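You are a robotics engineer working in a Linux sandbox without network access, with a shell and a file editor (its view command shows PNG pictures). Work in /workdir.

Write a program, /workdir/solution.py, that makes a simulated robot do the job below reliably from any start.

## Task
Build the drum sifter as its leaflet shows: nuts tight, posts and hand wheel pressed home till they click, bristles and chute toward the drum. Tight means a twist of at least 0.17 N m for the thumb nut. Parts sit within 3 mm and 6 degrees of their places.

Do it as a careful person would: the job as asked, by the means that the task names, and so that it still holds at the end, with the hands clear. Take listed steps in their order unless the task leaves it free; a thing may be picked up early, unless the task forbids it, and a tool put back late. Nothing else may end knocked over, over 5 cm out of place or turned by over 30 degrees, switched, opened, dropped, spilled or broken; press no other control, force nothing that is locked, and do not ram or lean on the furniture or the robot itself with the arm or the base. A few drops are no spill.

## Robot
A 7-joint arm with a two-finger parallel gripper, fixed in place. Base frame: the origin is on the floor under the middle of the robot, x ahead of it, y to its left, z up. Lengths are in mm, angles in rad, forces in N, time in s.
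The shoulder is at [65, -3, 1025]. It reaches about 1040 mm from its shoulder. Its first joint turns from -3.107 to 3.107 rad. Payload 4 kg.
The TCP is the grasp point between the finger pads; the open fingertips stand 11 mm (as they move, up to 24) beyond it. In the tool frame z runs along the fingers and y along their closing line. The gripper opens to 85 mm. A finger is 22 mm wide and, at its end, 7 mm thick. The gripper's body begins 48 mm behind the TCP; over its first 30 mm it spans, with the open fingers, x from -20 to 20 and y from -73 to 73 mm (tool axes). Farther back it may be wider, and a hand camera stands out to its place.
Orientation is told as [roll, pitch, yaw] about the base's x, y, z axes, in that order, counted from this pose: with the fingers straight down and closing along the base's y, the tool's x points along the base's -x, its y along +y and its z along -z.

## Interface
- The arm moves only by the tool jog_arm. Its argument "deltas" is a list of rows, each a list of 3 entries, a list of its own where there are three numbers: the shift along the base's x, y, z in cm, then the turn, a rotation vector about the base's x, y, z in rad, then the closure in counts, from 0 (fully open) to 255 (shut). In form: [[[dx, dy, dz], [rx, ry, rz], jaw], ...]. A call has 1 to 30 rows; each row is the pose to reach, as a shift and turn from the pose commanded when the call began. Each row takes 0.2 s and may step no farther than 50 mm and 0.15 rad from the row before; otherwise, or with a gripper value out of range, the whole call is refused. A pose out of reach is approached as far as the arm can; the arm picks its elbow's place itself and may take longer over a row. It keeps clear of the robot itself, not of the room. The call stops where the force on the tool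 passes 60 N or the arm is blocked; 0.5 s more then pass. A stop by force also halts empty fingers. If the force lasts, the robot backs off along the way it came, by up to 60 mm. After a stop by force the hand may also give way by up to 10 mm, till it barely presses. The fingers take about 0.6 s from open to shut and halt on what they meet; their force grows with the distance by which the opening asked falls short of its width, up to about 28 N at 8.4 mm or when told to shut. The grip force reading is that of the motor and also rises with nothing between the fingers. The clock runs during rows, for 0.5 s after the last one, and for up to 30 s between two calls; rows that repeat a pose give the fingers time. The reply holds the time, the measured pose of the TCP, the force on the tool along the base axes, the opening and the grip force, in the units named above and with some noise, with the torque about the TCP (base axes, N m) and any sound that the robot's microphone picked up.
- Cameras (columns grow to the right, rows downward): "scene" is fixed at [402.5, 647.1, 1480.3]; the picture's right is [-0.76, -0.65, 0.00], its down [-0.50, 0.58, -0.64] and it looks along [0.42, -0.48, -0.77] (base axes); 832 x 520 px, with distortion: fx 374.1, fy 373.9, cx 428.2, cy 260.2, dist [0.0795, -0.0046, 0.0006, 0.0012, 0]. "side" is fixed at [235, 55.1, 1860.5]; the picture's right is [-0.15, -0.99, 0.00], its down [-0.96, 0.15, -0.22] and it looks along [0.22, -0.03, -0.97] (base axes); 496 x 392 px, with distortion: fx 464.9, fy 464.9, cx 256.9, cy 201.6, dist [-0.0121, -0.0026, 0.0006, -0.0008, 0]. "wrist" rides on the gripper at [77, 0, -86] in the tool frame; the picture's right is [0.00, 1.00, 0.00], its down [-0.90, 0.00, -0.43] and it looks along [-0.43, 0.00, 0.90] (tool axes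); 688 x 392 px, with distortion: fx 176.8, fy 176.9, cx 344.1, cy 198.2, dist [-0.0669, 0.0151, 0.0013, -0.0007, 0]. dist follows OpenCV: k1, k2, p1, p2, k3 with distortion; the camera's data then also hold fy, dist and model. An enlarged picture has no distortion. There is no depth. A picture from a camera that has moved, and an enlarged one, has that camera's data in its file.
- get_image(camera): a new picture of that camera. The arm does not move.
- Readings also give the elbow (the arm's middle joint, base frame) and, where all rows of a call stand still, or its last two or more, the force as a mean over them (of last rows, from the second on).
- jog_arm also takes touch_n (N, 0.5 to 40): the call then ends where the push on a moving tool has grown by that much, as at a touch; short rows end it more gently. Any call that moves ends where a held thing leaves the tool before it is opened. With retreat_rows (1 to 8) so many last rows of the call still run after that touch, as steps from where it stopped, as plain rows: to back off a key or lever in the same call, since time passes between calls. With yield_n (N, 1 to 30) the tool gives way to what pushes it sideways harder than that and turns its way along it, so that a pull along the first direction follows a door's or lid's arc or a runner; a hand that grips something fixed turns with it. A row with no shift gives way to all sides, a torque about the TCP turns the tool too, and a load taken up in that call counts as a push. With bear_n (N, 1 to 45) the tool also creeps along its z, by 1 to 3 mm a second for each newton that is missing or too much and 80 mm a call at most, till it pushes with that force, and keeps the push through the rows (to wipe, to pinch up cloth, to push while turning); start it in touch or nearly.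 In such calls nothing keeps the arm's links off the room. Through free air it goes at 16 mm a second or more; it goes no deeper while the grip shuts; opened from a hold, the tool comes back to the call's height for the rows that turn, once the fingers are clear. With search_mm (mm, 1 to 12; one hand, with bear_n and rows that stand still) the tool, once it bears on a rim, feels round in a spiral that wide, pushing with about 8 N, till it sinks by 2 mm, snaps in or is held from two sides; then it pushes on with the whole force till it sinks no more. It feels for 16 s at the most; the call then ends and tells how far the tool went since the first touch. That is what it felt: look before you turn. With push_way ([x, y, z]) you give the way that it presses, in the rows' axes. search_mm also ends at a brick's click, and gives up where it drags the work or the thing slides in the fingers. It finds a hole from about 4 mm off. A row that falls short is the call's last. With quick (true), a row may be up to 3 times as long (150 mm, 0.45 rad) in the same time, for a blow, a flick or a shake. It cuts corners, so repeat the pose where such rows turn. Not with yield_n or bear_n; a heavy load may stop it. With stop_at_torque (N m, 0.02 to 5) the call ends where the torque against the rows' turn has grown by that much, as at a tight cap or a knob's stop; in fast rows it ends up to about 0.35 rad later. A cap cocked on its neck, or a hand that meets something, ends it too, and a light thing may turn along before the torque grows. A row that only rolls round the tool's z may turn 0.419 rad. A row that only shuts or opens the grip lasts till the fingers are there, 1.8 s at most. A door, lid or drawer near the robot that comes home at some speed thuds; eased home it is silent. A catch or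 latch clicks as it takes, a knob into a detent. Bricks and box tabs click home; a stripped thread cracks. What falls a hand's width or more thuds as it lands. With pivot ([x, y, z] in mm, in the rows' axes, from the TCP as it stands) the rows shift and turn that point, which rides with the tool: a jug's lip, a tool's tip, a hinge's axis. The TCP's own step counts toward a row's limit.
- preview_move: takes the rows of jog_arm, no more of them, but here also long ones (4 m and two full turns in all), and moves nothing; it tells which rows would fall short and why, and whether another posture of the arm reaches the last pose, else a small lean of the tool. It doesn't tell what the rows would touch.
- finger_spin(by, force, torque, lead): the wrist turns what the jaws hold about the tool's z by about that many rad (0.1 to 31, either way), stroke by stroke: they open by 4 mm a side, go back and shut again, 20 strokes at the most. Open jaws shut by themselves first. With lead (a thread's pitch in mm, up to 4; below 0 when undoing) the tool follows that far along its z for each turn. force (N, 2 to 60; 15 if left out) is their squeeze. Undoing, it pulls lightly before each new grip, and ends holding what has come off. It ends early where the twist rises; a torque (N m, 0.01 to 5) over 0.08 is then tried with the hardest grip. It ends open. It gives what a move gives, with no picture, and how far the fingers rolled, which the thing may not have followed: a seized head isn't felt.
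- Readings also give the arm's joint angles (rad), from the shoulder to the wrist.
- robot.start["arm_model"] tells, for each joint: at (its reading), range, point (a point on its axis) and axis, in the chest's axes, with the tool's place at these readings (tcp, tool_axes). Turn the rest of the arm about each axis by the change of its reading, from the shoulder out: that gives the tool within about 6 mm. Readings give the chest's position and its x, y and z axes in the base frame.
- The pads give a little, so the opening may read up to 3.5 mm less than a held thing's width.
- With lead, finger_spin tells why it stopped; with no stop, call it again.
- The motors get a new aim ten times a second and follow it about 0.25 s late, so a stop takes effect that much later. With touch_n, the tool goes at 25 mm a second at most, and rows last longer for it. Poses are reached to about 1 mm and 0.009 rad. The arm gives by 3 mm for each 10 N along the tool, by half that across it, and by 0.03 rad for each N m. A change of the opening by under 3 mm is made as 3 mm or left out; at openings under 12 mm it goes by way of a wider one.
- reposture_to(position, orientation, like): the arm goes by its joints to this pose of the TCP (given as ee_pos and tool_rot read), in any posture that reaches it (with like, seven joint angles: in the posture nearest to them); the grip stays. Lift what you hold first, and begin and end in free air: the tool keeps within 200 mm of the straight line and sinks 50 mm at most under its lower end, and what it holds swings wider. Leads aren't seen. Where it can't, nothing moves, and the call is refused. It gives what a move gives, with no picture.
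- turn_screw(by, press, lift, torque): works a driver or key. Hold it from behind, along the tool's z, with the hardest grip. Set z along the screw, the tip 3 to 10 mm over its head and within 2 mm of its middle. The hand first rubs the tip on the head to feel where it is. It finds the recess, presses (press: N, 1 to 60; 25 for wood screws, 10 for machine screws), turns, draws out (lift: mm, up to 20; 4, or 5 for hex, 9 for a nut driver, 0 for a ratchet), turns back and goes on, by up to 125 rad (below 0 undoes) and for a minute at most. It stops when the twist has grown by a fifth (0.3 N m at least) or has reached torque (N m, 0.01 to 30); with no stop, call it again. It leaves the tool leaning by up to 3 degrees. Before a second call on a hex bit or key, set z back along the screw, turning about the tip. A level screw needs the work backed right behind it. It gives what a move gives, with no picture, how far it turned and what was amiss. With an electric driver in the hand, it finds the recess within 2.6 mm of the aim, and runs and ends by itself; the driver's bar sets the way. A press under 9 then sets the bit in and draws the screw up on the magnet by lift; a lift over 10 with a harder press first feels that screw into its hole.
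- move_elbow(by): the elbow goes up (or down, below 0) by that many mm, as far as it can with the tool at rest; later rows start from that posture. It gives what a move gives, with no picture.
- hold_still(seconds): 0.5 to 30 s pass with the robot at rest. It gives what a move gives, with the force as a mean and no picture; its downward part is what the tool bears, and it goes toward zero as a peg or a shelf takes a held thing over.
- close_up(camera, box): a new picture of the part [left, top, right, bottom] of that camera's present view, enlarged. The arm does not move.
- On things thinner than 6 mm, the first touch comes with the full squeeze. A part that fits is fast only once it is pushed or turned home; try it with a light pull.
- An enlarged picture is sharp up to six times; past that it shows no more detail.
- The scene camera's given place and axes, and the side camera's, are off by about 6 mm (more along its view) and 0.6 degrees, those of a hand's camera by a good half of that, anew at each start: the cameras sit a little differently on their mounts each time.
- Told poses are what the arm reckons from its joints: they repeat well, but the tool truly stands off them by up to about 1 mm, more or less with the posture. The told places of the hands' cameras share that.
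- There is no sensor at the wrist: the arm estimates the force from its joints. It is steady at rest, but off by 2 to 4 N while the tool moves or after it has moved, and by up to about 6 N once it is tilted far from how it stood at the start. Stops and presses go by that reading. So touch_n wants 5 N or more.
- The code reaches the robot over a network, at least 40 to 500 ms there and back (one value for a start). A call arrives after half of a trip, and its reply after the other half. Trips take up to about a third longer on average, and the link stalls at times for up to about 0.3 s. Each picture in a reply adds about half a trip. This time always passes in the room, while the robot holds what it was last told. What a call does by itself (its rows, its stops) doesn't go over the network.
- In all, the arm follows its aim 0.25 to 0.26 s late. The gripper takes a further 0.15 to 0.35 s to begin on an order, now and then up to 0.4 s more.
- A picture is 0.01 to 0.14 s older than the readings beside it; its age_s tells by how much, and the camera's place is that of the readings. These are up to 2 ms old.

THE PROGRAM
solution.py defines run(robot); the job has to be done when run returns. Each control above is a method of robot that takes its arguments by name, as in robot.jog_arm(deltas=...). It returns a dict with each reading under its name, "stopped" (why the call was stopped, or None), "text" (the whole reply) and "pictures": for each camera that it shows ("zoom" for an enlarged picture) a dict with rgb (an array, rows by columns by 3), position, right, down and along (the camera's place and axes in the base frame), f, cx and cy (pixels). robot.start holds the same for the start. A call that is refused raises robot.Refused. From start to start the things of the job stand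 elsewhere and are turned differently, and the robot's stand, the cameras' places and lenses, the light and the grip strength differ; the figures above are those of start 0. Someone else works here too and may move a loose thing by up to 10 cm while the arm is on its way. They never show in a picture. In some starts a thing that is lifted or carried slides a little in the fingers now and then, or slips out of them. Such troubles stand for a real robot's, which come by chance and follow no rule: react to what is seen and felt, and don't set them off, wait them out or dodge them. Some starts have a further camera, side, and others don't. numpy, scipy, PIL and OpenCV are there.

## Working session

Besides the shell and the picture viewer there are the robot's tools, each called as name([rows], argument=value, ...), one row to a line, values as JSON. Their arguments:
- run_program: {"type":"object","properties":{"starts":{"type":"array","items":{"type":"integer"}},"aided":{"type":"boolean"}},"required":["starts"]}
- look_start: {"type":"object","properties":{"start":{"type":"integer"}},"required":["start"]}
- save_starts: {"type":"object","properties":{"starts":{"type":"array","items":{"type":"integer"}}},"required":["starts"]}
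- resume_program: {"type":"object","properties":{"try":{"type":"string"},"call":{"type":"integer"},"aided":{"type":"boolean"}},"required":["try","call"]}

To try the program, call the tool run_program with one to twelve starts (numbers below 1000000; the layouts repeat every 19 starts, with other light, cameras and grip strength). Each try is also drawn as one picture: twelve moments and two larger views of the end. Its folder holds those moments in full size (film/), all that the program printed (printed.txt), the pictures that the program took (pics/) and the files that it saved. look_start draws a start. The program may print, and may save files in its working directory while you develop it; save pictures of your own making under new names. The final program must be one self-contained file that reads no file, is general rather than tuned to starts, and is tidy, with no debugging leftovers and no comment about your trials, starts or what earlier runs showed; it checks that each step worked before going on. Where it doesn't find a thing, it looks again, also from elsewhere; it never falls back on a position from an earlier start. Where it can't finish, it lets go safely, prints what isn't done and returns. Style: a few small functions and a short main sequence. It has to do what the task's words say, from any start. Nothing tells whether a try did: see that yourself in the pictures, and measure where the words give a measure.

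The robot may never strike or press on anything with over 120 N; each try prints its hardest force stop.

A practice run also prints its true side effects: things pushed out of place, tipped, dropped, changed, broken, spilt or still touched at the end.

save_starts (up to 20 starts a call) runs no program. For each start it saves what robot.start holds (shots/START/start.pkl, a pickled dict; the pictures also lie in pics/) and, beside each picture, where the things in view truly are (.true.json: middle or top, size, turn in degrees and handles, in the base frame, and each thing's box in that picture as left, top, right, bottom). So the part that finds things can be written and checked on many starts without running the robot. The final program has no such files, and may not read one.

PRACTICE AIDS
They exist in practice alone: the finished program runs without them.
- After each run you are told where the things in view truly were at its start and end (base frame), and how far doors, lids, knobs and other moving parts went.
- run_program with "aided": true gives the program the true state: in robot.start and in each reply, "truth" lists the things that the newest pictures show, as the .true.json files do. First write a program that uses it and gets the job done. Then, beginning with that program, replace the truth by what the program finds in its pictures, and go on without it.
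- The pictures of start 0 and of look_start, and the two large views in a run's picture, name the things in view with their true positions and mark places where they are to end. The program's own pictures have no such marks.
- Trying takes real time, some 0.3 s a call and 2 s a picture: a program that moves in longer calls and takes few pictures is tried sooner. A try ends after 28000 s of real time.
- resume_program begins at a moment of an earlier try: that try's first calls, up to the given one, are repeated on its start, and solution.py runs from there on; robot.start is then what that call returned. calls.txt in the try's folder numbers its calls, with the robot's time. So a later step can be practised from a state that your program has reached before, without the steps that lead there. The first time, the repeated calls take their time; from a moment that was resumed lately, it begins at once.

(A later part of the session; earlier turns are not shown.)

View /workdir/pics/m0.png

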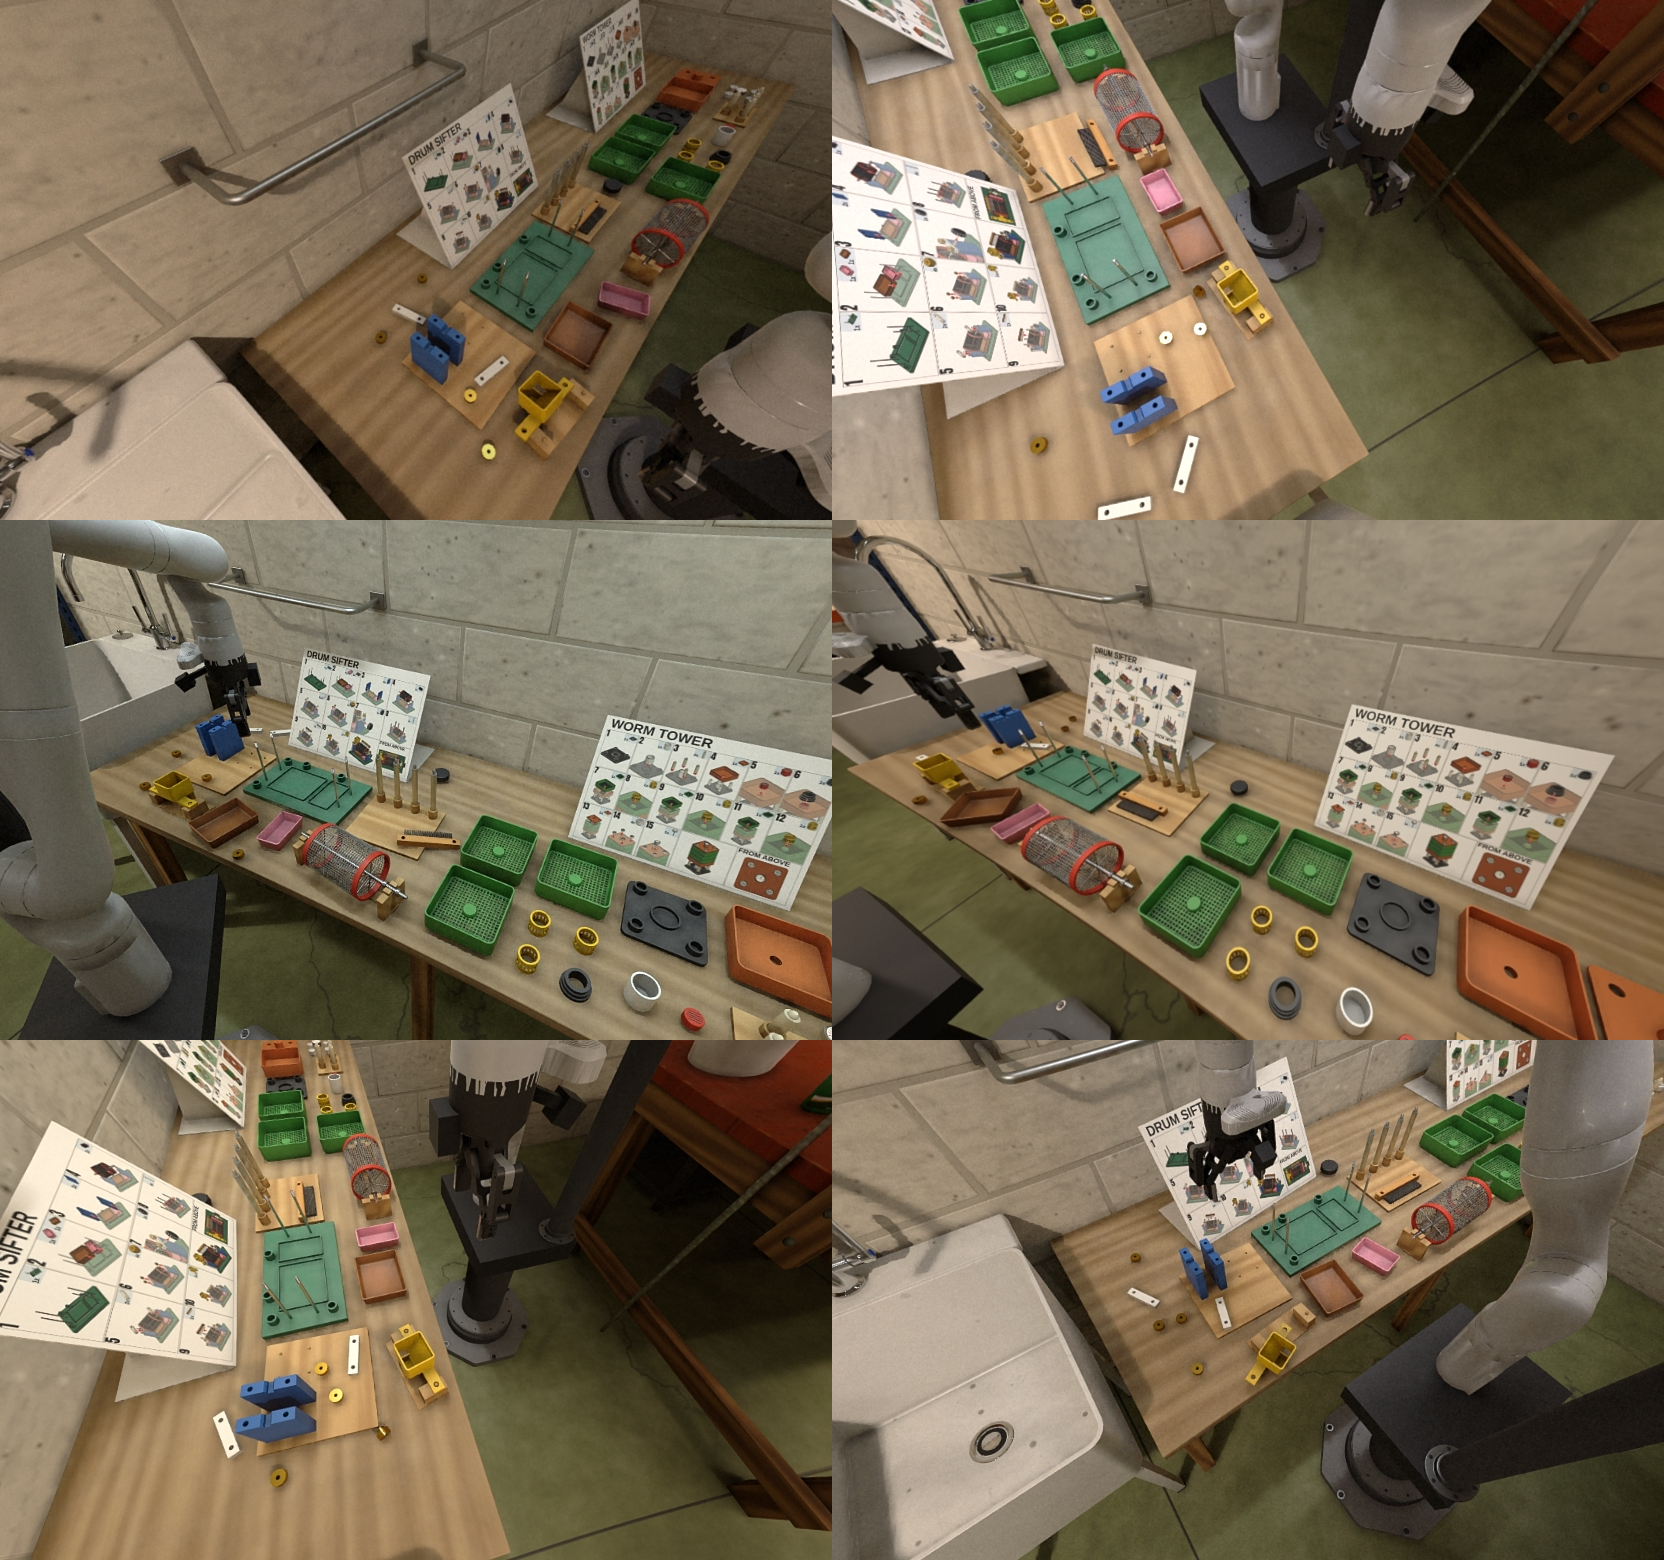

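```bash
cd /workdir; cat > tt.py <<'E'
import json,pickle,glob,numpy as np
R={}
for s in range(19):
    d=pickle.load(open(f'shots/{s}/start.pkl','rb'))
    print(s,d['ee_pos'],[ (c,p['position'].round().tolist()) for c,p in d['pictures'].items() if c!='wrist'])
    T={}
    for f in glob.glob(f'shots/{s}/pics/*.true.json'):
        for t in json.load(open(f))['things']:
            T[(t['name'],tuple(t['centre']))]=t
    for k in sorted(T):
        R.setdefault(k[0],{}).setdefault(s,[]).append(T[k])
for n in R:
    print(n)
    for s in R[n]:
        print('  ',s,' | '.join('%d %d %d y%d t%d'%(*t['centre'],t['yaw'],t['tilt']) for t in R[n][s]))
E
python3 tt.py
```

```text
0 [270.4, 372.0, 990.1] [('scene', [402.0, 647.0, 1480.0]), ('side', [235.0, 55.0, 1860.0])]
1 [133.3, 439.5, 1017.4] [('scene', [399.0, 648.0, 1479.0]), ('side', [41.0, 178.0, 2215.0])]
2 [276.7, 386.4, 1008.4] [('scene', [401.0, -496.0, 1481.0]), ('side', [29.0, 347.0, 1868.0])]
3 [435.9, 175.4, 995.2] [('scene', [224.0, -648.0, 1320.0]), ('side', [222.0, 218.0, 1910.0])]
4 [267.8, 359.8, 1058.6] [('scene', [399.0, 647.0, 1319.0]), ('side', [245.0, 398.0, 1786.0])]
5 [483.6, 249.0, 1055.0] [('scene', [52.0, 498.0, 1480.0]), ('side', [311.0, -336.0, 1859.0])]
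6 [162.5, 429.8, 1057.1] [('scene', [398.0, -646.0, 1482.0]), ('side', [248.0, 228.0, 1835.0])]
7 [234.8, 378.4, 1085.1] [('scene', [402.0, -496.0, 1480.0]), ('side', [204.0, -138.0, 1880.0])]
8 [459.3, 26.4, 1032.0] [('scene', [399.0, 498.0, 1479.0]), ('side', [458.0, 507.0, 2173.0])]
9 [469.8, 43.4, 1089.0] [('scene', [54.0, 498.0, 1321.0]), ('side', [772.0, 236.0, 1864.0])]
10 [473.1, -41.2, 1035.8] [('scene', [222.0, 647.0, 1480.0]), ('side', [816.0, 275.0, 1829.0])]
11 [520.1, 55.9, 988.2] [('scene', [51.0, 496.0, 1320.0]), ('side', [90.0, 76.0, 2223.0])]
12 [278.5, 415.4, 1044.2] [('scene', [54.0, -498.0, 1321.0]), ('side', [220.0, 101.0, 1853.0])]
13 [510.9, 23.4, 1032.8] [('scene', [400.0, 646.0, 1320.0]), ('side', [711.0, 194.0, 1834.0])]
14 [535.3, 55.6, 1020.3] [('scene', [401.0, 647.0, 1480.0]), ('side', [725.0, 493.0, 2158.0])]
15 [273.3, 355.6, 1029.1] [('scene', [400.0, 497.0, 1319.0]), ('side', [478.0, 164.0, 1896.0])]
16 [75.0, 453.7, 992.0] [('scene', [53.0, 651.0, 1320.0]), ('side', [297.0, 136.0, 1879.0])]
17 [366.1, 371.0, 1008.5] [('scene', [400.0, -498.0, 1479.0]), ('side', [122.0, -360.0, 2164.0])]
18 [122.5, 443.1, 1071.8] [('scene', [398.0, 648.0, 1479.0]), ('side', [548.0, 594.0, 1885.0])]
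axle keeper
   0 506 329 755 y-12 t0 | 724 336 746 y101 t0
   1 535 647 746 y139 t0 | 643 657 746 y-109 t0
   2 224 809 746 y-109 t0 | 327 766 746 y85 t0
   3 420 579 746 y1 t0 | 606 384 755 y-157 t0
   4 487 380 755 y171 t0 | 710 462 746 y-157 t0
   5 443 332 755 y72 t0 | 590 459 746 y-63 t0
   6 390 526 746 y-90 t0 | 440 298 755 y2 t0
   7 409 529 746 y-119 t0 | 447 396 755 y-85 t0
   8 574 262 749 y81 t90 | 695 438 746 y-12 t0
   9 426 510 755 y130 t0 | 532 345 755 y106 t0
   10 455 573 746 y67 t0 | 493 470 755 y-125 t0
   11 562 512 746 y-70 t0 | 756 380 746 y114 t0
   12 446 383 755 y74 t0 | 588 354 755 y83 t0
   13 528 453 746 y-80 t0 | 675 298 746 y167 t0
   14 532 593 746 y121 t0 | 688 365 746 y-176 t0
   15 542 371 755 y-85 t0 | 651 510 746 y-2 t0
   16 215 808 746 y153 t0 | 306 620 755 y-135 t0
   17 569 279 755 y-119 t0 | 695 477 746 y-17 t0
   18 213 857 746 y-24 t0 | 276 654 755 y-167 t0
drum brush
   0 552 -206 758 y-90 t0
   1 457 -55 756 y92 t19
   2 626 161 758 y163 t7
   3 559 -103 758 y-88 t0
   4 552 -101 758 y-90 t0
   5 497 -278 758 y-91 t0
   6 510 -152 758 y-88 t0
   7 716 -340 749 y169 t0
   8 757 -236 749 y166 t0
   9 768 -204 749 y-18 t0
   10 530 -153 758 y92 t0
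   11 544 -202 758 y-90 t0
   12 483 -100 758 y-91 t0
   13 502 -206 758 y-90 t0
   14 556 -134 758 y-95 t0
   15 502 -156 758 y-90 t0
   16 603 221 758 y145 t0
   17 533 -227 758 y-98 t0
   18 517 221 758 y-46 t0
drum stand
   0 605 355 799 y-90 t0 | 605 405 799 y-90 t0
   1 555 505 799 y-90 t0 | 555 555 799 y-90 t0
   2 141 714 799 y-45 t0 | 177 679 799 y-45 t0
   3 605 455 799 y-90 t0 | 605 505 799 y-90 t0
   4 604 439 799 y-93 t0 | 606 488 799 y-93 t0
   5 541 292 799 y-93 t0 | 544 341 799 y-93 t0
   6 555 405 799 y-90 t0 | 555 455 799 y-90 t0
   7 555 405 799 y-90 t0 | 555 455 799 y-90 t0
   8 555 405 799 y-90 t0 | 555 455 799 y-90 t0
   9 547 518 799 y-88 t0 | 548 468 799 y-88 t0
   10 625 444 799 y-92 t0 | 627 494 799 y-92 t0
   11 605 355 799 y-90 t0 | 605 405 799 y-90 t0
   12 541 519 799 y-85 t0 | 546 469 799 y-85 t0
   13 555 355 799 y-90 t0 | 555 405 799 y-90 t0
   14 589 521 799 y-87 t0 | 592 471 799 y-87 t0
   15 532 471 799 y-85 t0 | 537 421 799 y-85 t0
   16 218 716 799 y-43 t0 | 254 681 799 y-43 t0
   17 605 355 799 y-90 t0 | 605 405 799 y-90 t0
   18 141 714 799 y-45 t0 | 177 679 799 y-45 t0
feed hopper
   0 405 331 784 y-8 t12
   1 330 437 787 y8 t0
   2 67 480 787 y44 t0
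   3 397 402 787 y-2 t0
   4 375 431 787 y14 t0
   5 284 306 784 y-157 t11
   6 278 364 763 y-65 t31
   7 302 356 762 y2 t33
   8 317 392 787 y5 t0
   9 287 460 784 y150 t11
   10 348 441 784 y-155 t11
   11 387 305 787 y0 t0
   12 332 444 787 y-8 t0
   13 327 349 787 y16 t0
   14 408 567 761 y-168 t29
   15 337 355 787 y0 t0
   16 110 526 787 y45 t0
   17 391 311 787 y4 t0
   18 58 489 787 y45 t0
hand wheel
   0 563 -371 752 y-48 t0
   1 715 -75 752 y180 t0
   2 738 388 752 y168 t0
   3 747 -289 752 y38 t0
   4 820 -162 752 y172 t0
   5 684 -182 752 y102 t0
   6 451 -276 752 y143 t0
   7 760 -195 752 y165 t0
   8 544 -114 761 y54 t0
   9 561 -264 752 y24 t0
   10 776 -148 752 y-12 t0
   11 760 -363 752 y-48 t0
   12 464 -261 752 y175 t0
   13 753 -288 752 y-108 t0
   14 528 -252 761 y25 t0
   15 516 -301 753 y164 t2
   16 707 129 752 y94 t0
   17 685 -360 752 y3 t0
   18 704 371 752 y110 t0
long catch pan
   0 416 143 755 y-88 t0
   1 360 275 755 y-90 t0
   2 173 364 755 y-148 t0
   3 384 230 755 y128 t0
   4 404 204 755 y-89 t0
   5 356 91 755 y173 t0
   6 350 176 755 y-97 t0
   7 364 189 755 y-86 t0
   8 333 160 755 y-89 t0
   9 326 218 755 y-89 t0
   10 414 204 755 y-92 t0
   11 387 159 755 y3 t0
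   12 350 228 755 y-11 t0
   13 341 145 755 y85 t0
   14 402 251 755 y8 t0
   15 351 151 755 y-171 t0
   16 266 362 755 y-111 t0
   17 387 114 755 y-59 t0
   18 190 372 755 y-41 t0
mesh drum
   0 376 -233 802 y176 t90
   1 356 -77 802 y180 t90
   2 436 102 802 y-144 t90
   3 376 -145 802 y180 t90
   4 375 -143 802 y-179 t90
   5 344 -281 802 y-176 t90
   6 310 -184 802 y-179 t90
   7 349 -195 802 y178 t90
   8 309 -181 802 y-179 t90
   9 333 -141 802 y-175 t90
   10 380 -111 802 y-173 t90
   11 390 -231 802 y172 t90
   12 341 -132 802 y-172 t90
   13 324 -211 802 y179 t90
   14 383 -118 802 y-171 t90
   15 351 -174 802 y179 t90
   16 486 124 802 y-142 t90
   17 374 -238 802 y-180 t90
   18 436 86 802 y-139 t90
metal post
   0 658 -205 824 y-90 t0 | 658 -155 824 y-90 t0
   1 608 -55 824 y-90 t0 | 608 -5 824 y-90 t0
   2 552 338 824 y-43 t0 | 589 304 824 y-43 t0
   3 663 -48 824 y-88 t0 | 665 -98 824 y-88 t0
   4 658 -99 824 y-90 t0 | 658 -49 824 y-90 t0
   5 603 -279 824 y-91 t0 | 603 -229 824 y-91 t0
   6 614 -98 824 y-88 t0 | 616 -148 824 y-88 t0
   7 608 -155 824 y-90 t0 | 608 -105 824 y-90 t0
   8 605 -154 824 y-92 t0 | 606 -104 824 y-92 t0
   9 584 -102 824 y-89 t0 | 584 -52 824 y-89 t0
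   10 645 -147 824 y-99 t0 | 653 -97 824 y-99 t0
   11 650 -202 824 y-90 t0 | 650 -152 824 y-90 t0
   12 589 -102 824 y-91 t0 | 590 -52 824 y-91 t0
   13 608 -205 824 y-90 t0 | 608 -155 824 y-90 t0
   14 662 -143 824 y-95 t0 | 666 -93 824 y-95 t0
   15 608 -155 824 y-90 t0 | 608 -105 824 y-90 t0
   16 646 356 824 y-45 t0 | 681 320 824 y-45 t0
   17 658 -205 824 y-90 t0 | 658 -155 824 y-90 t0
   18 558 331 824 y-46 t0 | 593 295 824 y-46 t0
short catch pan
   0 380 -1 755 y108 t0
   1 371 136 755 y-178 t0
   2 298 292 755 y-39 t0
   3 392 93 755 y-97 t0
   4 389 82 755 y-89 t0
   5 365 -56 755 y-76 t0
   6 346 42 755 y-98 t0
   7 317 34 755 y120 t0
   8 326 42 755 y-79 t0
   9 336 87 755 y-116 t0
   10 405 95 755 y-90 t0
   11 402 -3 755 y-80 t0
   12 346 91 755 y-105 t0
   13 325 28 755 y-89 t0
   14 379 135 755 y-103 t0
   15 339 25 755 y-91 t0
   16 344 270 755 y-47 t0
   17 391 -37 755 y-98 t0
   18 272 277 755 y-40 t0
thumb nut
   0 430 452 747 y-25 t0 | 509 398 756 y-110 t0 | 730 419 747 y61 t0 | 767 241 747 y94 t0
   1 396 383 750 y157 t50 | 423 457 756 y36 t0 | 486 442 756 y-122 t0 | 737 504 747 y-140 t0
   2 -30 583 747 y3 t0 | 26 725 747 y150 t0 | 119 562 756 y111 t0 | 204 252 747 y165 t0
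   3 328 399 747 y114 t0 | 534 449 756 y81 t0 | 725 418 747 y113 t0 | 784 458 747 y146 t0
   4 457 532 751 y28 t90 | 526 452 756 y-27 t0 | 549 394 756 y-128 t0 | 625 552 747 y-124 t0
   5 363 444 747 y130 t0 | 489 414 747 y161 t0 | 502 463 747 y-130 t0 | 708 423 747 y137 t0
   6 337 481 747 y-166 t0 | 641 222 747 y70 t0 | 655 351 747 y-143 t0 | 687 402 747 y-128 t0
   7 510 297 756 y170 t0 | 641 334 747 y-133 t0 | 644 32 747 y113 t0 | 698 351 747 y1 t0
   8 334 527 747 y140 t0 | 421 427 756 y110 t0 | 570 322 756 y-148 t0 | 664 507 747 y1 t0
   9 399 315 747 y103 t0 | 476 646 747 y-84 t0 | 578 626 747 y1 t0 | 702 412 747 y-136 t0
   10 330 313 747 y-59 t0 | 693 607 747 y-96 t0 | 699 231 747 y14 t0 | 784 390 747 y106 t0
   11 320 277 747 y-35 t0 | 384 449 747 y159 t0 | 448 322 747 y114 t0 | 477 444 751 y7 t90
   12 395 611 747 y-164 t0 | 508 588 747 y6 t0 | 665 381 747 y-77 t0 | 722 429 747 y-152 t0
   13 494 250 756 y146 t0 | 643 99 747 y-88 t0 | 665 382 747 y47 t0 | 753 396 747 y-80 t0
   14 478 423 756 y-22 t0 | 532 422 756 y-84 t0 | 695 191 747 y73 t0 | 771 423 747 y100 t0
   15 340 463 747 y-155 t0 | 647 345 747 y-161 t0 | 703 424 747 y141 t0 | 742 360 747 y-159 t0
   16 27 512 747 y-84 t0 | 39 690 747 y-119 t0 | 179 575 756 y-109 t0 | 233 597 756 y139 t0
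   17 322 298 747 y32 t0 | 425 464 747 y69 t0 | 517 490 747 y155 t0 | 733 290 747 y-107 t0
   18 40 414 747 y14 t0 | 98 532 747 y141 t0 | 107 634 756 y134 t0 | 235 569 756 y128 t0
```

View /workdir/pics/m6.png

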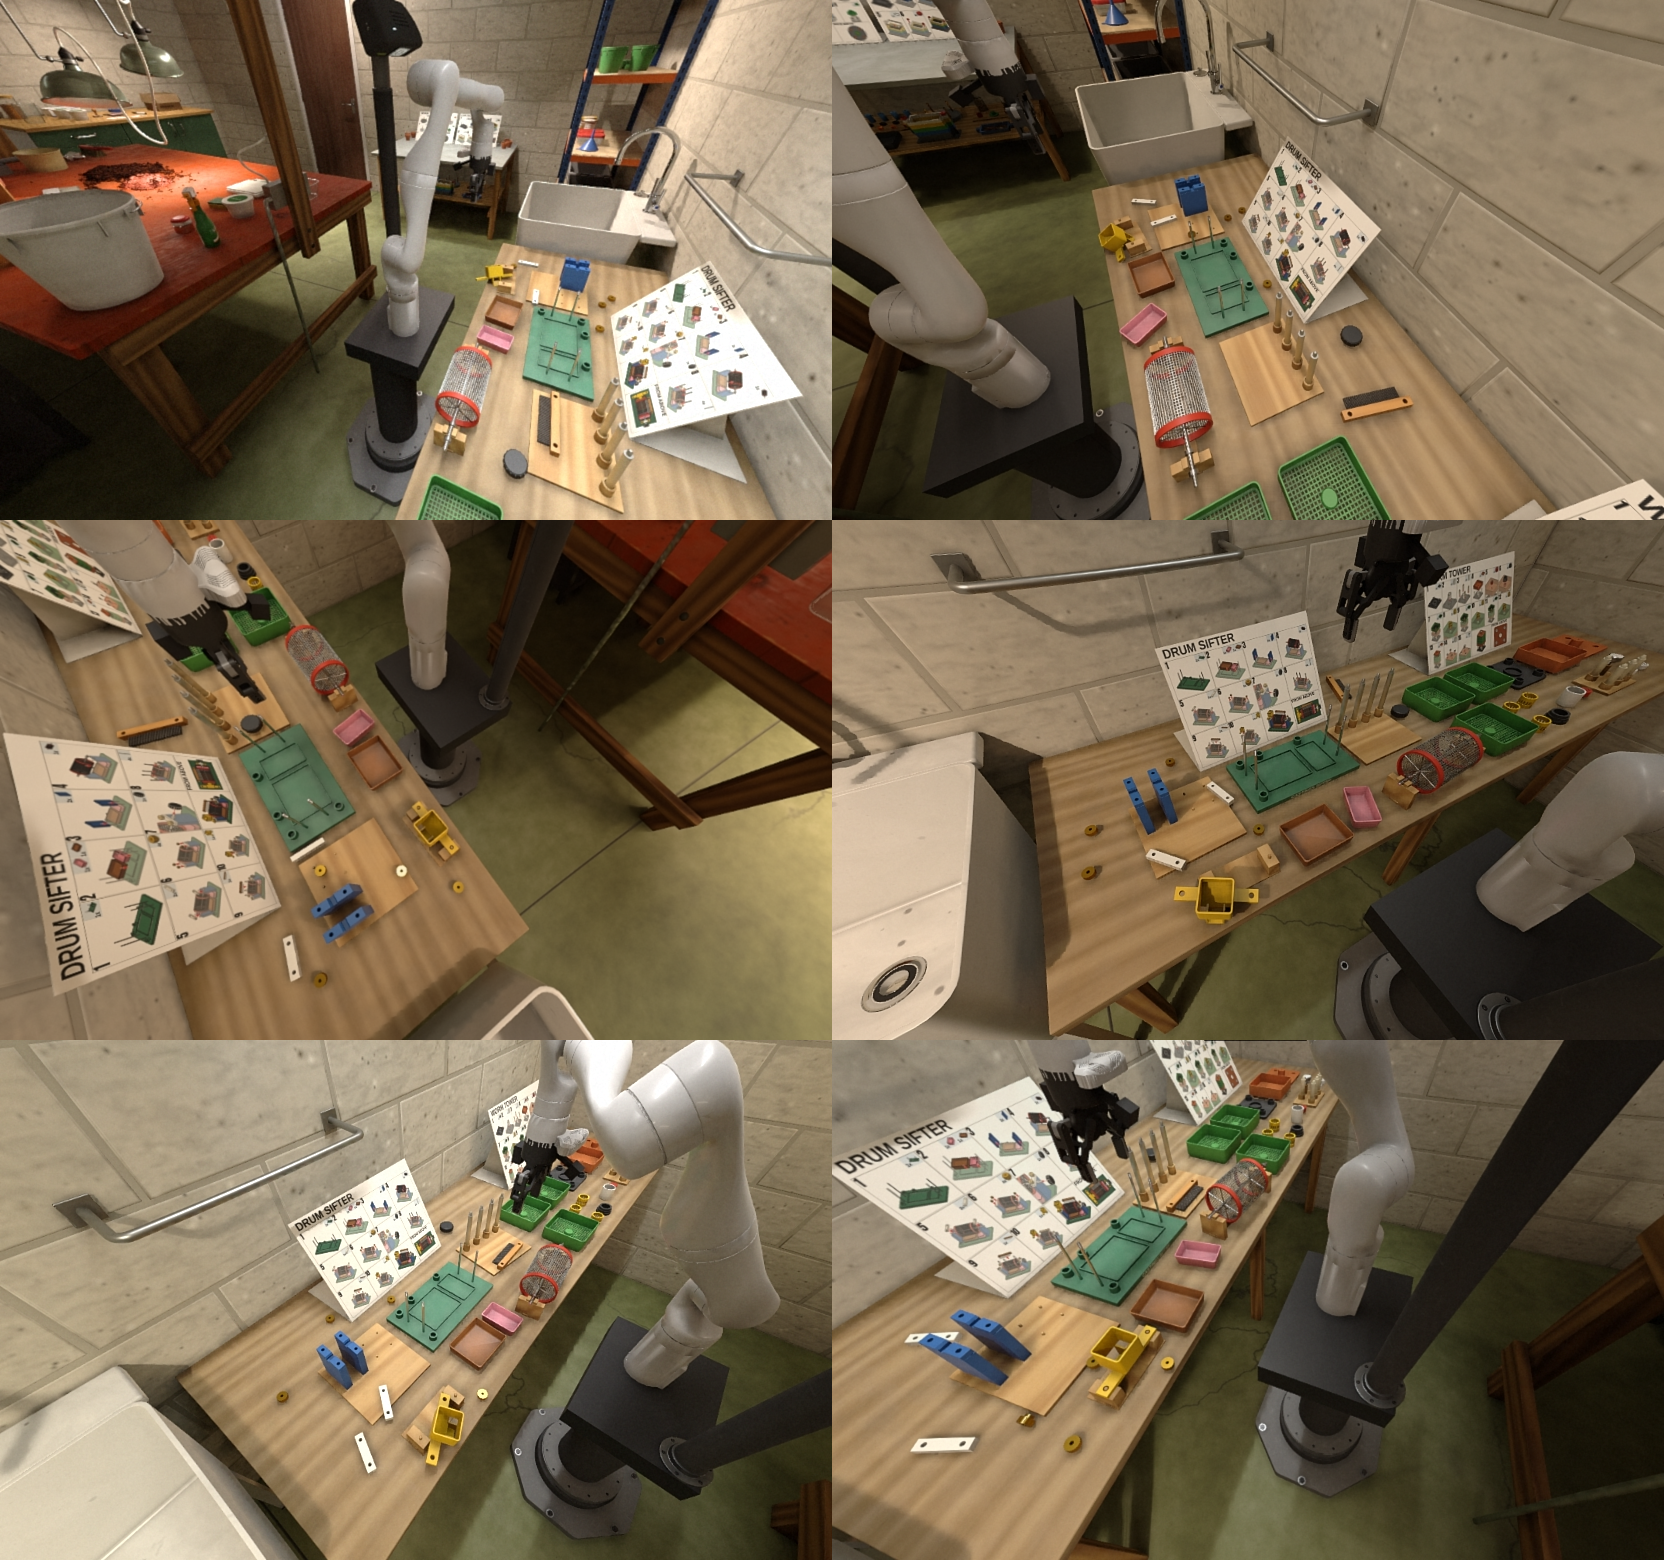

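View /workdir/pics/m12.png

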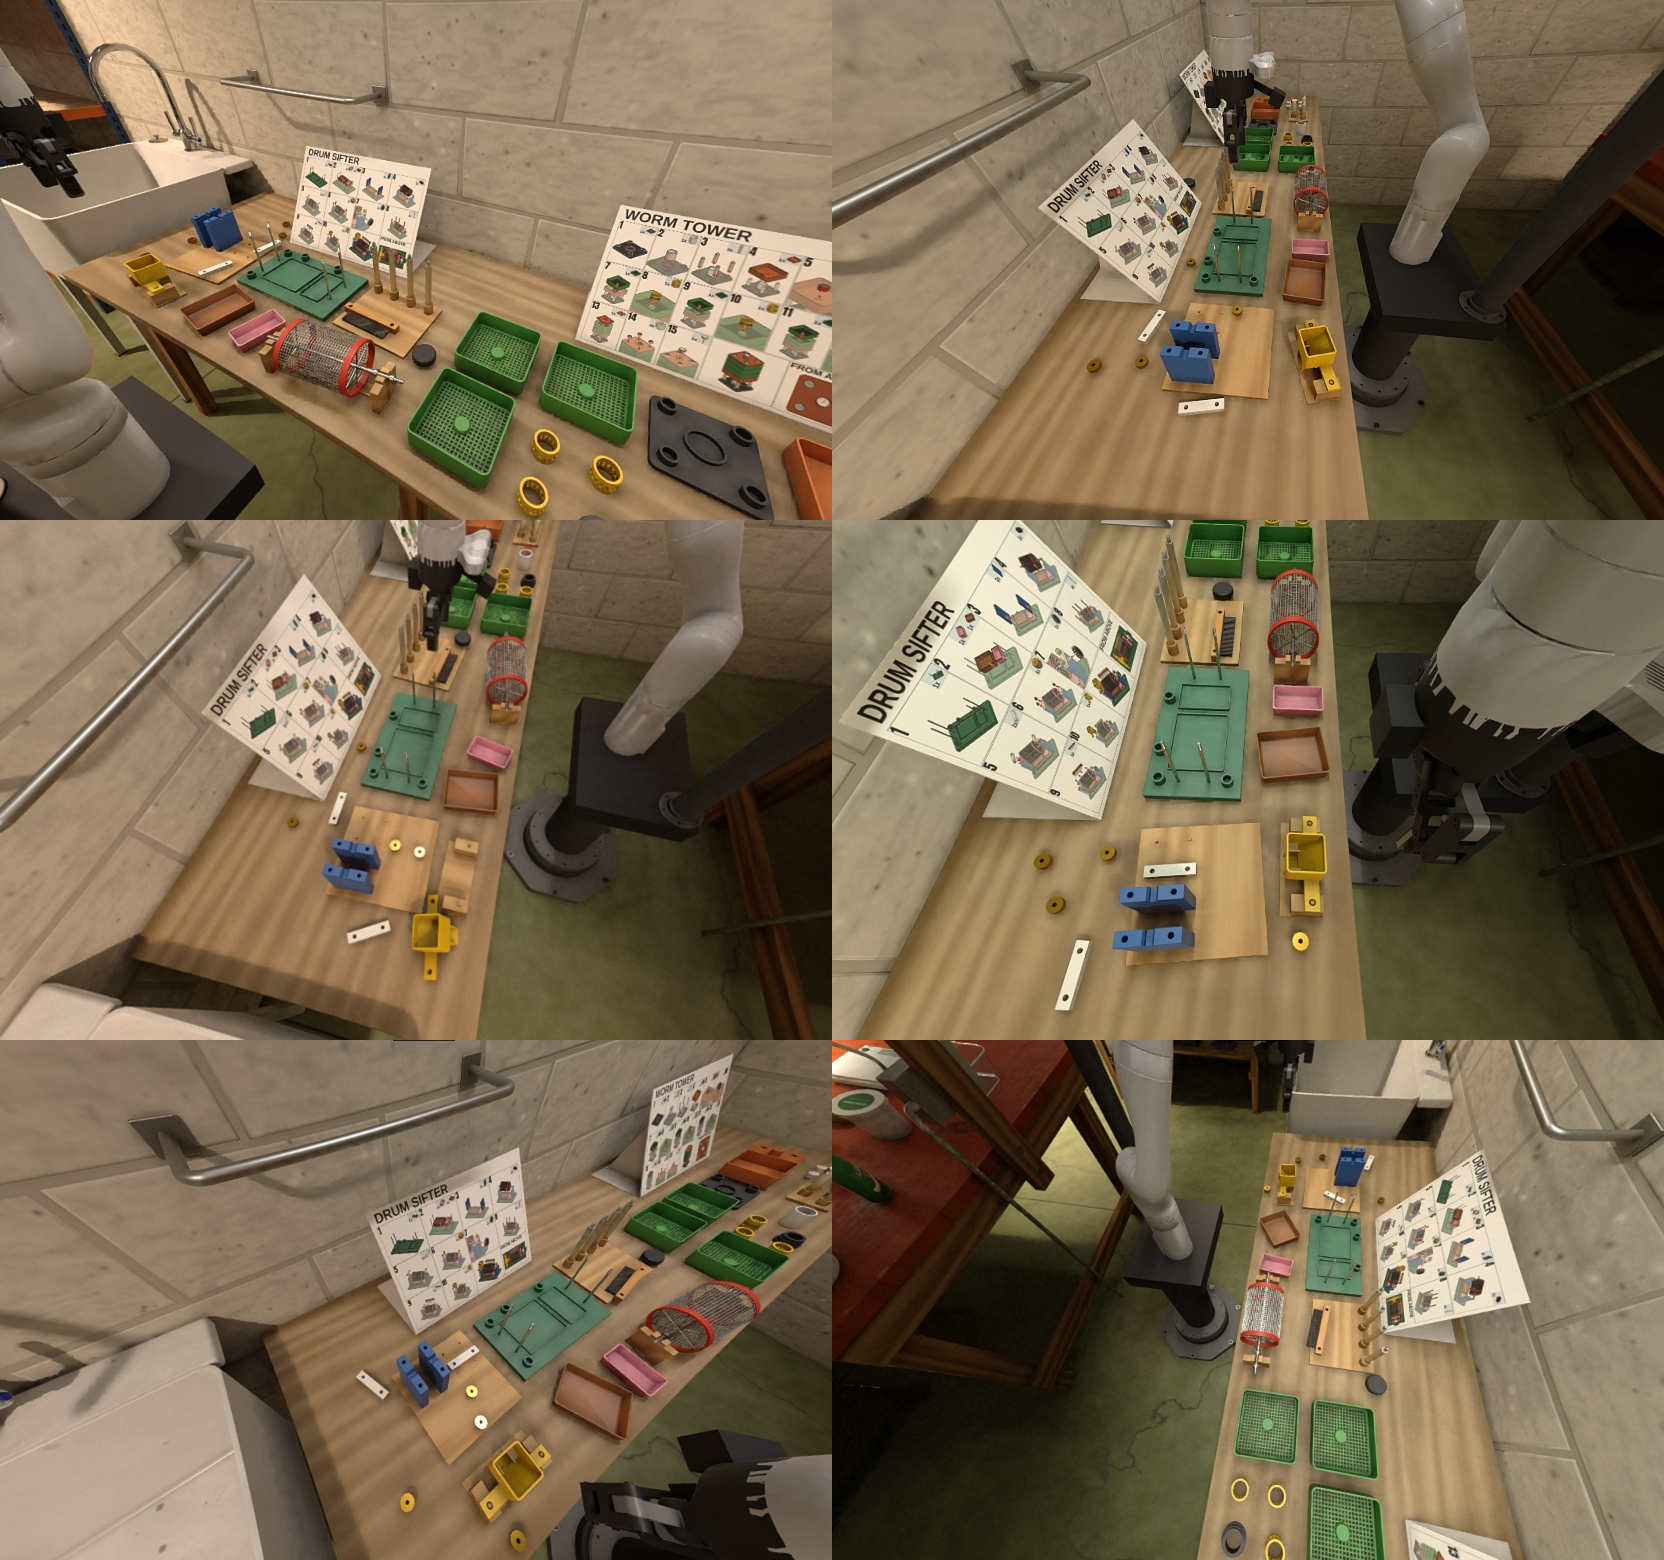

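```bash
mkdir -p /workdir/dev; cd /workdir; cat > dev/base.py <<'E'
import numpy as np, cv2, pickle, time
from scipy.spatial.transform import Rotation as Rot
R0=np.diag([-1.,1,-1])
def rpy2R(r): return Rot.from_euler('xyz',r).as_matrix()@R0
def yawR(y,pitch=0,roll=0): return rpy2R([roll,pitch,y])
class Arm:
    def __init__(s,robot):
        s.r=robot; s.last=robot.start; s.p=np.array(robot.start['ee_pos'],float); s.R=rpy2R(robot.start['tool_rot']); s.jaw=0; s.n=0
    def rows(s,poses,jaw):
        return [[((p-s.p)/10).tolist(),Rot.from_matrix(R@s.R.T).as_rotvec().tolist(),int(jaw)] for p,R in poses]
    def go(s,p,R=None,jaw=None,step=45,**kw):
        p=np.array(p,float); R=s.R if R is None else R; jaw=s.jaw if jaw is None else jaw
        rv=Rot.from_matrix(R@s.R.T).as_rotvec()
        n=int(max(1,np.ceil(np.linalg.norm(p-s.p)/step),np.ceil(np.linalg.norm(rv)/.14)))
        poses=[(s.p+(p-s.p)*k/n,Rot.from_rotvec(rv*k/n).as_matrix()@s.R) for k in range(1,n+1)]
        while poses:
            ch,poses=poses[:30],poses[30:]
            s.last=s.r.jog_arm(deltas=s.rows(ch,jaw),**kw)
            s.p,s.R=ch[-1]; s.jaw=jaw
            if s.last['stopped']:
                print('STOP',s.last['text']); s.p=np.array(s.last['ee_pos']); s.R=rpy2R(s.last['tool_rot']); break
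        return s.last
    def save(s,name,rep,key):
        p=rep['pictures'][key]; 
        cv2.imwrite(name+'.png',p['rgb'][:,:,::-1]); d={k:v for k,v in rep.items() if k!='pictures'}; d['pic']=p
        pickle.dump(d,open(name+'.pkl','wb'))
    def pic(s,name,cam='wrist'):
        rep=s.r.get_image(camera=cam); s.save(name,rep,cam); return rep
    def zoom(s,name,box,cam='wrist'):
        rep=s.r.close_up(camera=cam,box=box); s.save(name,rep,'zoom'); return rep
E
cat dev/base.py > solution.py; cat >> solution.py <<'E'
def run(robot):
    a=Arm(robot)
    r=a.go([400,100,1080]); print(r['text'], r['pictures'].keys())
    r=a.go([560,60,1000],yawR(0,-0.75)); print(r['text'])
    t=time.time(); r=a.pic('leaf'); print(time.time()-t, r['text'])
    t=time.time(); r=a.zoom('leafz',[200,40,490,260]); print(time.time()-t, r['text'], {k:(v if k!='rgb' else v.shape) for k,v in r['pictures']['zoom'].items()})
    r=a.zoom('leafs',[150,0,360,120],'side')
E
```

```text
(no output)
```

run_program(starts=[0])

```text
start 0: the program ran to its end; ended at 7 s after 5 calls; force stops 0; side effects: none; picture: runs/002_start0/film.png
truly, at the start (base frame, mm): long catch pan middle [416.0, 143.0, 755.0], turned -88.0 degrees; short catch pan middle [380.0, -1.0, 755.0], turned 108.0 degrees; drum stand middle [605.0, 405.0, 799.0], turned -90.0 degrees; axle keeper middle [724.0, 336.0, 746.0], turned 101.0 degrees; drum stand middle [605.0, 355.0, 799.0], turned -90.0 degrees; axle keeper middle [506.0, 329.0, 755.0], turned -12.0 degrees; mesh drum middle [376.0, -233.0, 802.0], turned 176.0 degrees; drum brush middle [552.0, -206.0, 758.0], turned -90.0 degrees; feed hopper middle [405.0, 331.0, 784.0], turned -8.0 degrees; thumb nut middle [430.0, 452.0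, 747.0], turned -25.0 degrees; thumb nut middle [509.0, 398.0, 756.0], turned -110.0 degrees; thumb nut middle [730.0, 419.0, 747.0], turned 61.0 degrees; thumb nut middle [767.0, 241.0, 747.0], turned 94.0 degrees; hand wheel middle [563.0, -371.0, 752.0], turned -48.0 degrees; metal post middle [658.0, -155.0, 824.0], turned -90.0 degrees; metal post middle [658.0, -205.0, 824.0], turned -90.0 degrees
truly, at the end (base frame, mm): long catch pan middle [416.0, 143.0, 755.0], turned -88.0 degrees; short catch pan middle [380.0, -1.0, 755.0], turned 108.0 degrees; drum stand middle [605.0, 405.0, 799.0], turned -90.0 degrees; axle keeper middle [724.0, 336.0, 746.0], turned 101.0 degrees; drum stand middle [605.0, 355.0, 799.0], turned -90.0 degrees; axle keeper middle [506.0, 329.0, 755.0], turned -12.0 degrees; mesh drum middle [376.0, -233.0, 802.0], turned 176.0 degrees; drum brush middle [552.0, -206.0, 758.0], turned -90.0 degrees; feed hopper middle [405.0, 331.0, 784.0], turned -8.0 degrees; thumb nut middle [430.0, 452.0, 747.0], turned -25.0 degrees; thumb nut middle [509.0, 398.0, 756.0], turned -110.0 degrees; thumb nut middle [730.0, 419.0, 747.0], turned 61.0 degrees; thumb nut middle [767.0, 241.0, 747.0], turned 94.0 degrees; hand wheel middle [563.0, -371.0, 752.0], turned -48.0 degrees; metal post middle [658.0, -155.0, 824.0], turned -90.0 degrees; metal post middle [658.0, -205.0, 824.0], turned -90.0 degrees
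time_s: 2.8
ee_pos: [400.2, 100.4, 1079.3]
tool_rot: [-0.002, -0.002, 0.0]
force: [1.1, -0.3, -1.4]
moment: [0.04, 0.04, 0.11]
gripper_width: 85.1
grip_force: 0.1
joint angles: [0.464, 0.103, 0.201, 1.642, -0.017, 1.396, 2.88]
elbow: [102.1, 15.2, 1443.0]
joints allow a turn about the tool's z of: [5.934, -0.175]
chest position: [-0.0, 0.0, 1024.9]
chest axes: [[1.0, 0.0, 0.0], [0.0, 1.0, 0.0], [0.0, 0.0, 1.0]] dict_keys([])
time_s: 5.8
ee_pos: [559.5, 59.6, 999.7]
tool_rot: [0.0, -0.75, 0.002]
force: [0.7, -0.7, 0.7]
moment: [0.33, 0.17, 0.19]
gripper_width: 85.1
grip_force: 0.1
joint angles: [0.586, 0.155, 0.443, 2.18, 0.564, 0.093, 2.428]
elbow: [120.2, 33.0, 1440.1]
joints allow a turn about the tool's z of: [6.283, -1.222]
chest position: [-0.0, 0.0, 1024.9]
chest axes: [[1.0, 0.0, 0.0], [0.0, 1.0, 0.0], [0.0, 0.0, 1.0]]
1.7299342155456543 taken
0.8482666015625 1.65 times; it has an f, cx and cy of its own {'position': array([ 443.7,   60.2, 1009.5]), 'right': array([-0.0016,  1.    ,  0.001 ]), 'down': array([ 3.644e-01, -3.000e-04,  9.313e-01]), 'along': array([ 0.9313,  0.0018, -0.3644]), 'f': 291.3, 'cx': 341.6, 'cy': 281.9, 'age_s': 0.052, 'rgb': (389, 688, 3)}
```

```bash
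cd /workdir; ls -R runs/002_start0 | head -50; cat runs/002_start0/calls.txt; ls
```

```text
runs/002_start0:
calls.txt
film
film.png
leaf.pkl
leaf.png
leafs.pkl
leafs.png
leafz.pkl
leafz.png
pics
printed.txt
solution.py

runs/002_start0/film:
00_0s.png
01_0s.png
02_0s.png
03_6s.png
04_6s.png
05_6s.png
06_6s.png
07_6s.png
08_6s.png
09_7s.png
10_7s.png
11_7s.png

runs/002_start0/pics:
000_scene.json
000_scene.png
000_side.json
000_side.png
000_wrist.json
000_wrist.png
004_wrist.json
004_wrist.png
005_zoom.json
005_zoom.png
006_zoom.json
006_zoom.png
1 2.8 s jog_arm
2 5.8 s jog_arm
3 6.1 s get_image
4 6.4 s close_up
5 6.8 s close_up
dev
pics
runs
shots
solution.py
start0
tt.py
```

View /workdir/runs/002_start0/leaf.png

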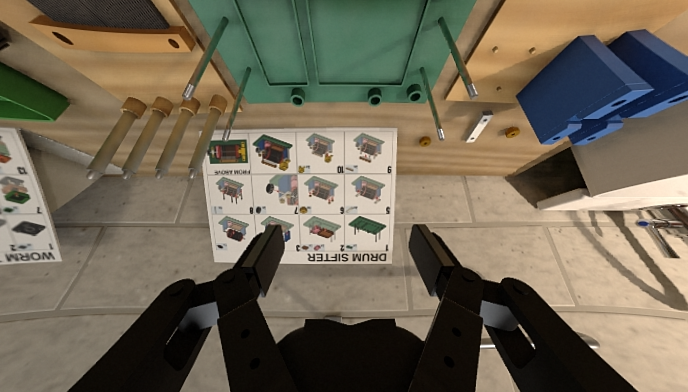

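View /workdir/runs/002_start0/leafz.png

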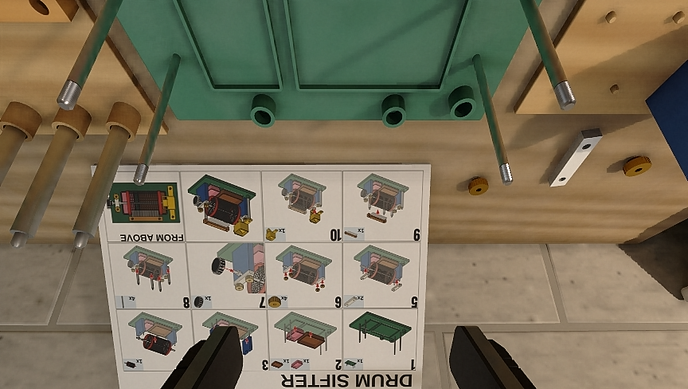

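```bash
cd /workdir; cat dev/base.py > solution.py; cat >> solution.py <<'E'
def run(robot):
    a=Arm(robot)
    r=a.go([400,100,1080])
    r=a.go([660,20,1010],yawR(0,-0.55))
    r=a.pic('leaf')
    for i in range(3):
      for j in range(3):
        x=215+i*85; y=75+j*55
        a.zoom(f'z{i}{j}',[x,y,x+115,y+66])
E
```

```text
(no output)
```

run_program(starts=[0])

```text
start 0: the program ran to its end; ended at 9 s after 12 calls; force stops 0; side effects: none; picture: runs/003_start0/film.png
truly, at the start (base frame, mm): long catch pan middle [416.0, 143.0, 755.0], turned -88.0 degrees; short catch pan middle [380.0, -1.0, 755.0], turned 108.0 degrees; drum stand middle [605.0, 405.0, 799.0], turned -90.0 degrees; axle keeper middle [724.0, 336.0, 746.0], turned 101.0 degrees; drum stand middle [605.0, 355.0, 799.0], turned -90.0 degrees; axle keeper middle [506.0, 329.0, 755.0], turned -12.0 degrees; mesh drum middle [376.0, -233.0, 802.0], turned 176.0 degrees; drum brush middle [552.0, -206.0, 758.0], turned -90.0 degrees; feed hopper middle [405.0, 331.0, 784.0], turned -8.0 degrees; thumb nut middle [430.0, 452.0, 747.0], turned -25.0 degrees; thumb nut middle [509.0, 398.0, 756.0], turned -110.0 degrees; thumb nut middle [730.0, 419.0, 747.0], turned 61.0 degrees; thumb nut middle [767.0, 241.0, 747.0], turned 94.0 degrees; hand wheel middle [563.0, -371.0, 752.0], turned -48.0 degrees; metal post middle [658.0, -155.0, 824.0], turned -90.0 degrees; metal post middle [658.0, -205.0, 824.0], turned -90.0 degrees
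truly, at the end (base frame, mm): long catch pan middle [416.0, 143.0, 755.0], turned -88.0 degrees; short catch pan middle [380.0, -1.0, 755.0], turned 108.0 degrees; drum stand middle [605.0, 405.0, 799.0], turned -90.0 degrees; axle keeper middle [724.0, 336.0, 746.0], turned 101.0 degrees; drum stand middle [605.0, 355.0, 799.0], turned -90.0 degrees; axle keeper middle [506.0, 329.0, 755.0], turned -12.0 degrees; mesh drum middle [376.0, -233.0, 802.0], turned 176.0 degrees; drum brush middle [552.0, -206.0, 758.0], turned -90.0 degrees; feed hopper middle [405.0, 331.0, 784.0], turned -8.0 degrees; thumb nut middle [430.0, 452.0, 747.0], turned -25.0 degrees; thumb nut middle [509.0, 398.0, 756.0], turned -110.0 degrees; thumb nut middle [730.0, 419.0, 747.0], turned 61.0 degrees; thumb nut middle [767.0, 241.0, 747.0], turned 94.0 degrees; hand wheel middle [563.0, -371.0, 752.0], turned -48.0 degrees; metal post middle [658.0, -155.0, 824.0], turned -90.0 degrees; metal post middle [658.0, -205.0, 824.0], turned -90.0 degrees
```

```bash
cd /workdir/runs/003*; python3 -c "
import cv2,numpy as np
im=np.vstack([np.hstack([cv2.resize(cv2.imread(f'z{i}{j}.png'),(688,392)) for i in range(3)]) for j in range(3)])[::-1,::-1]
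cv2.imwrite('/workdir/pics/a.png',im)"
```

```text
(no output)
```

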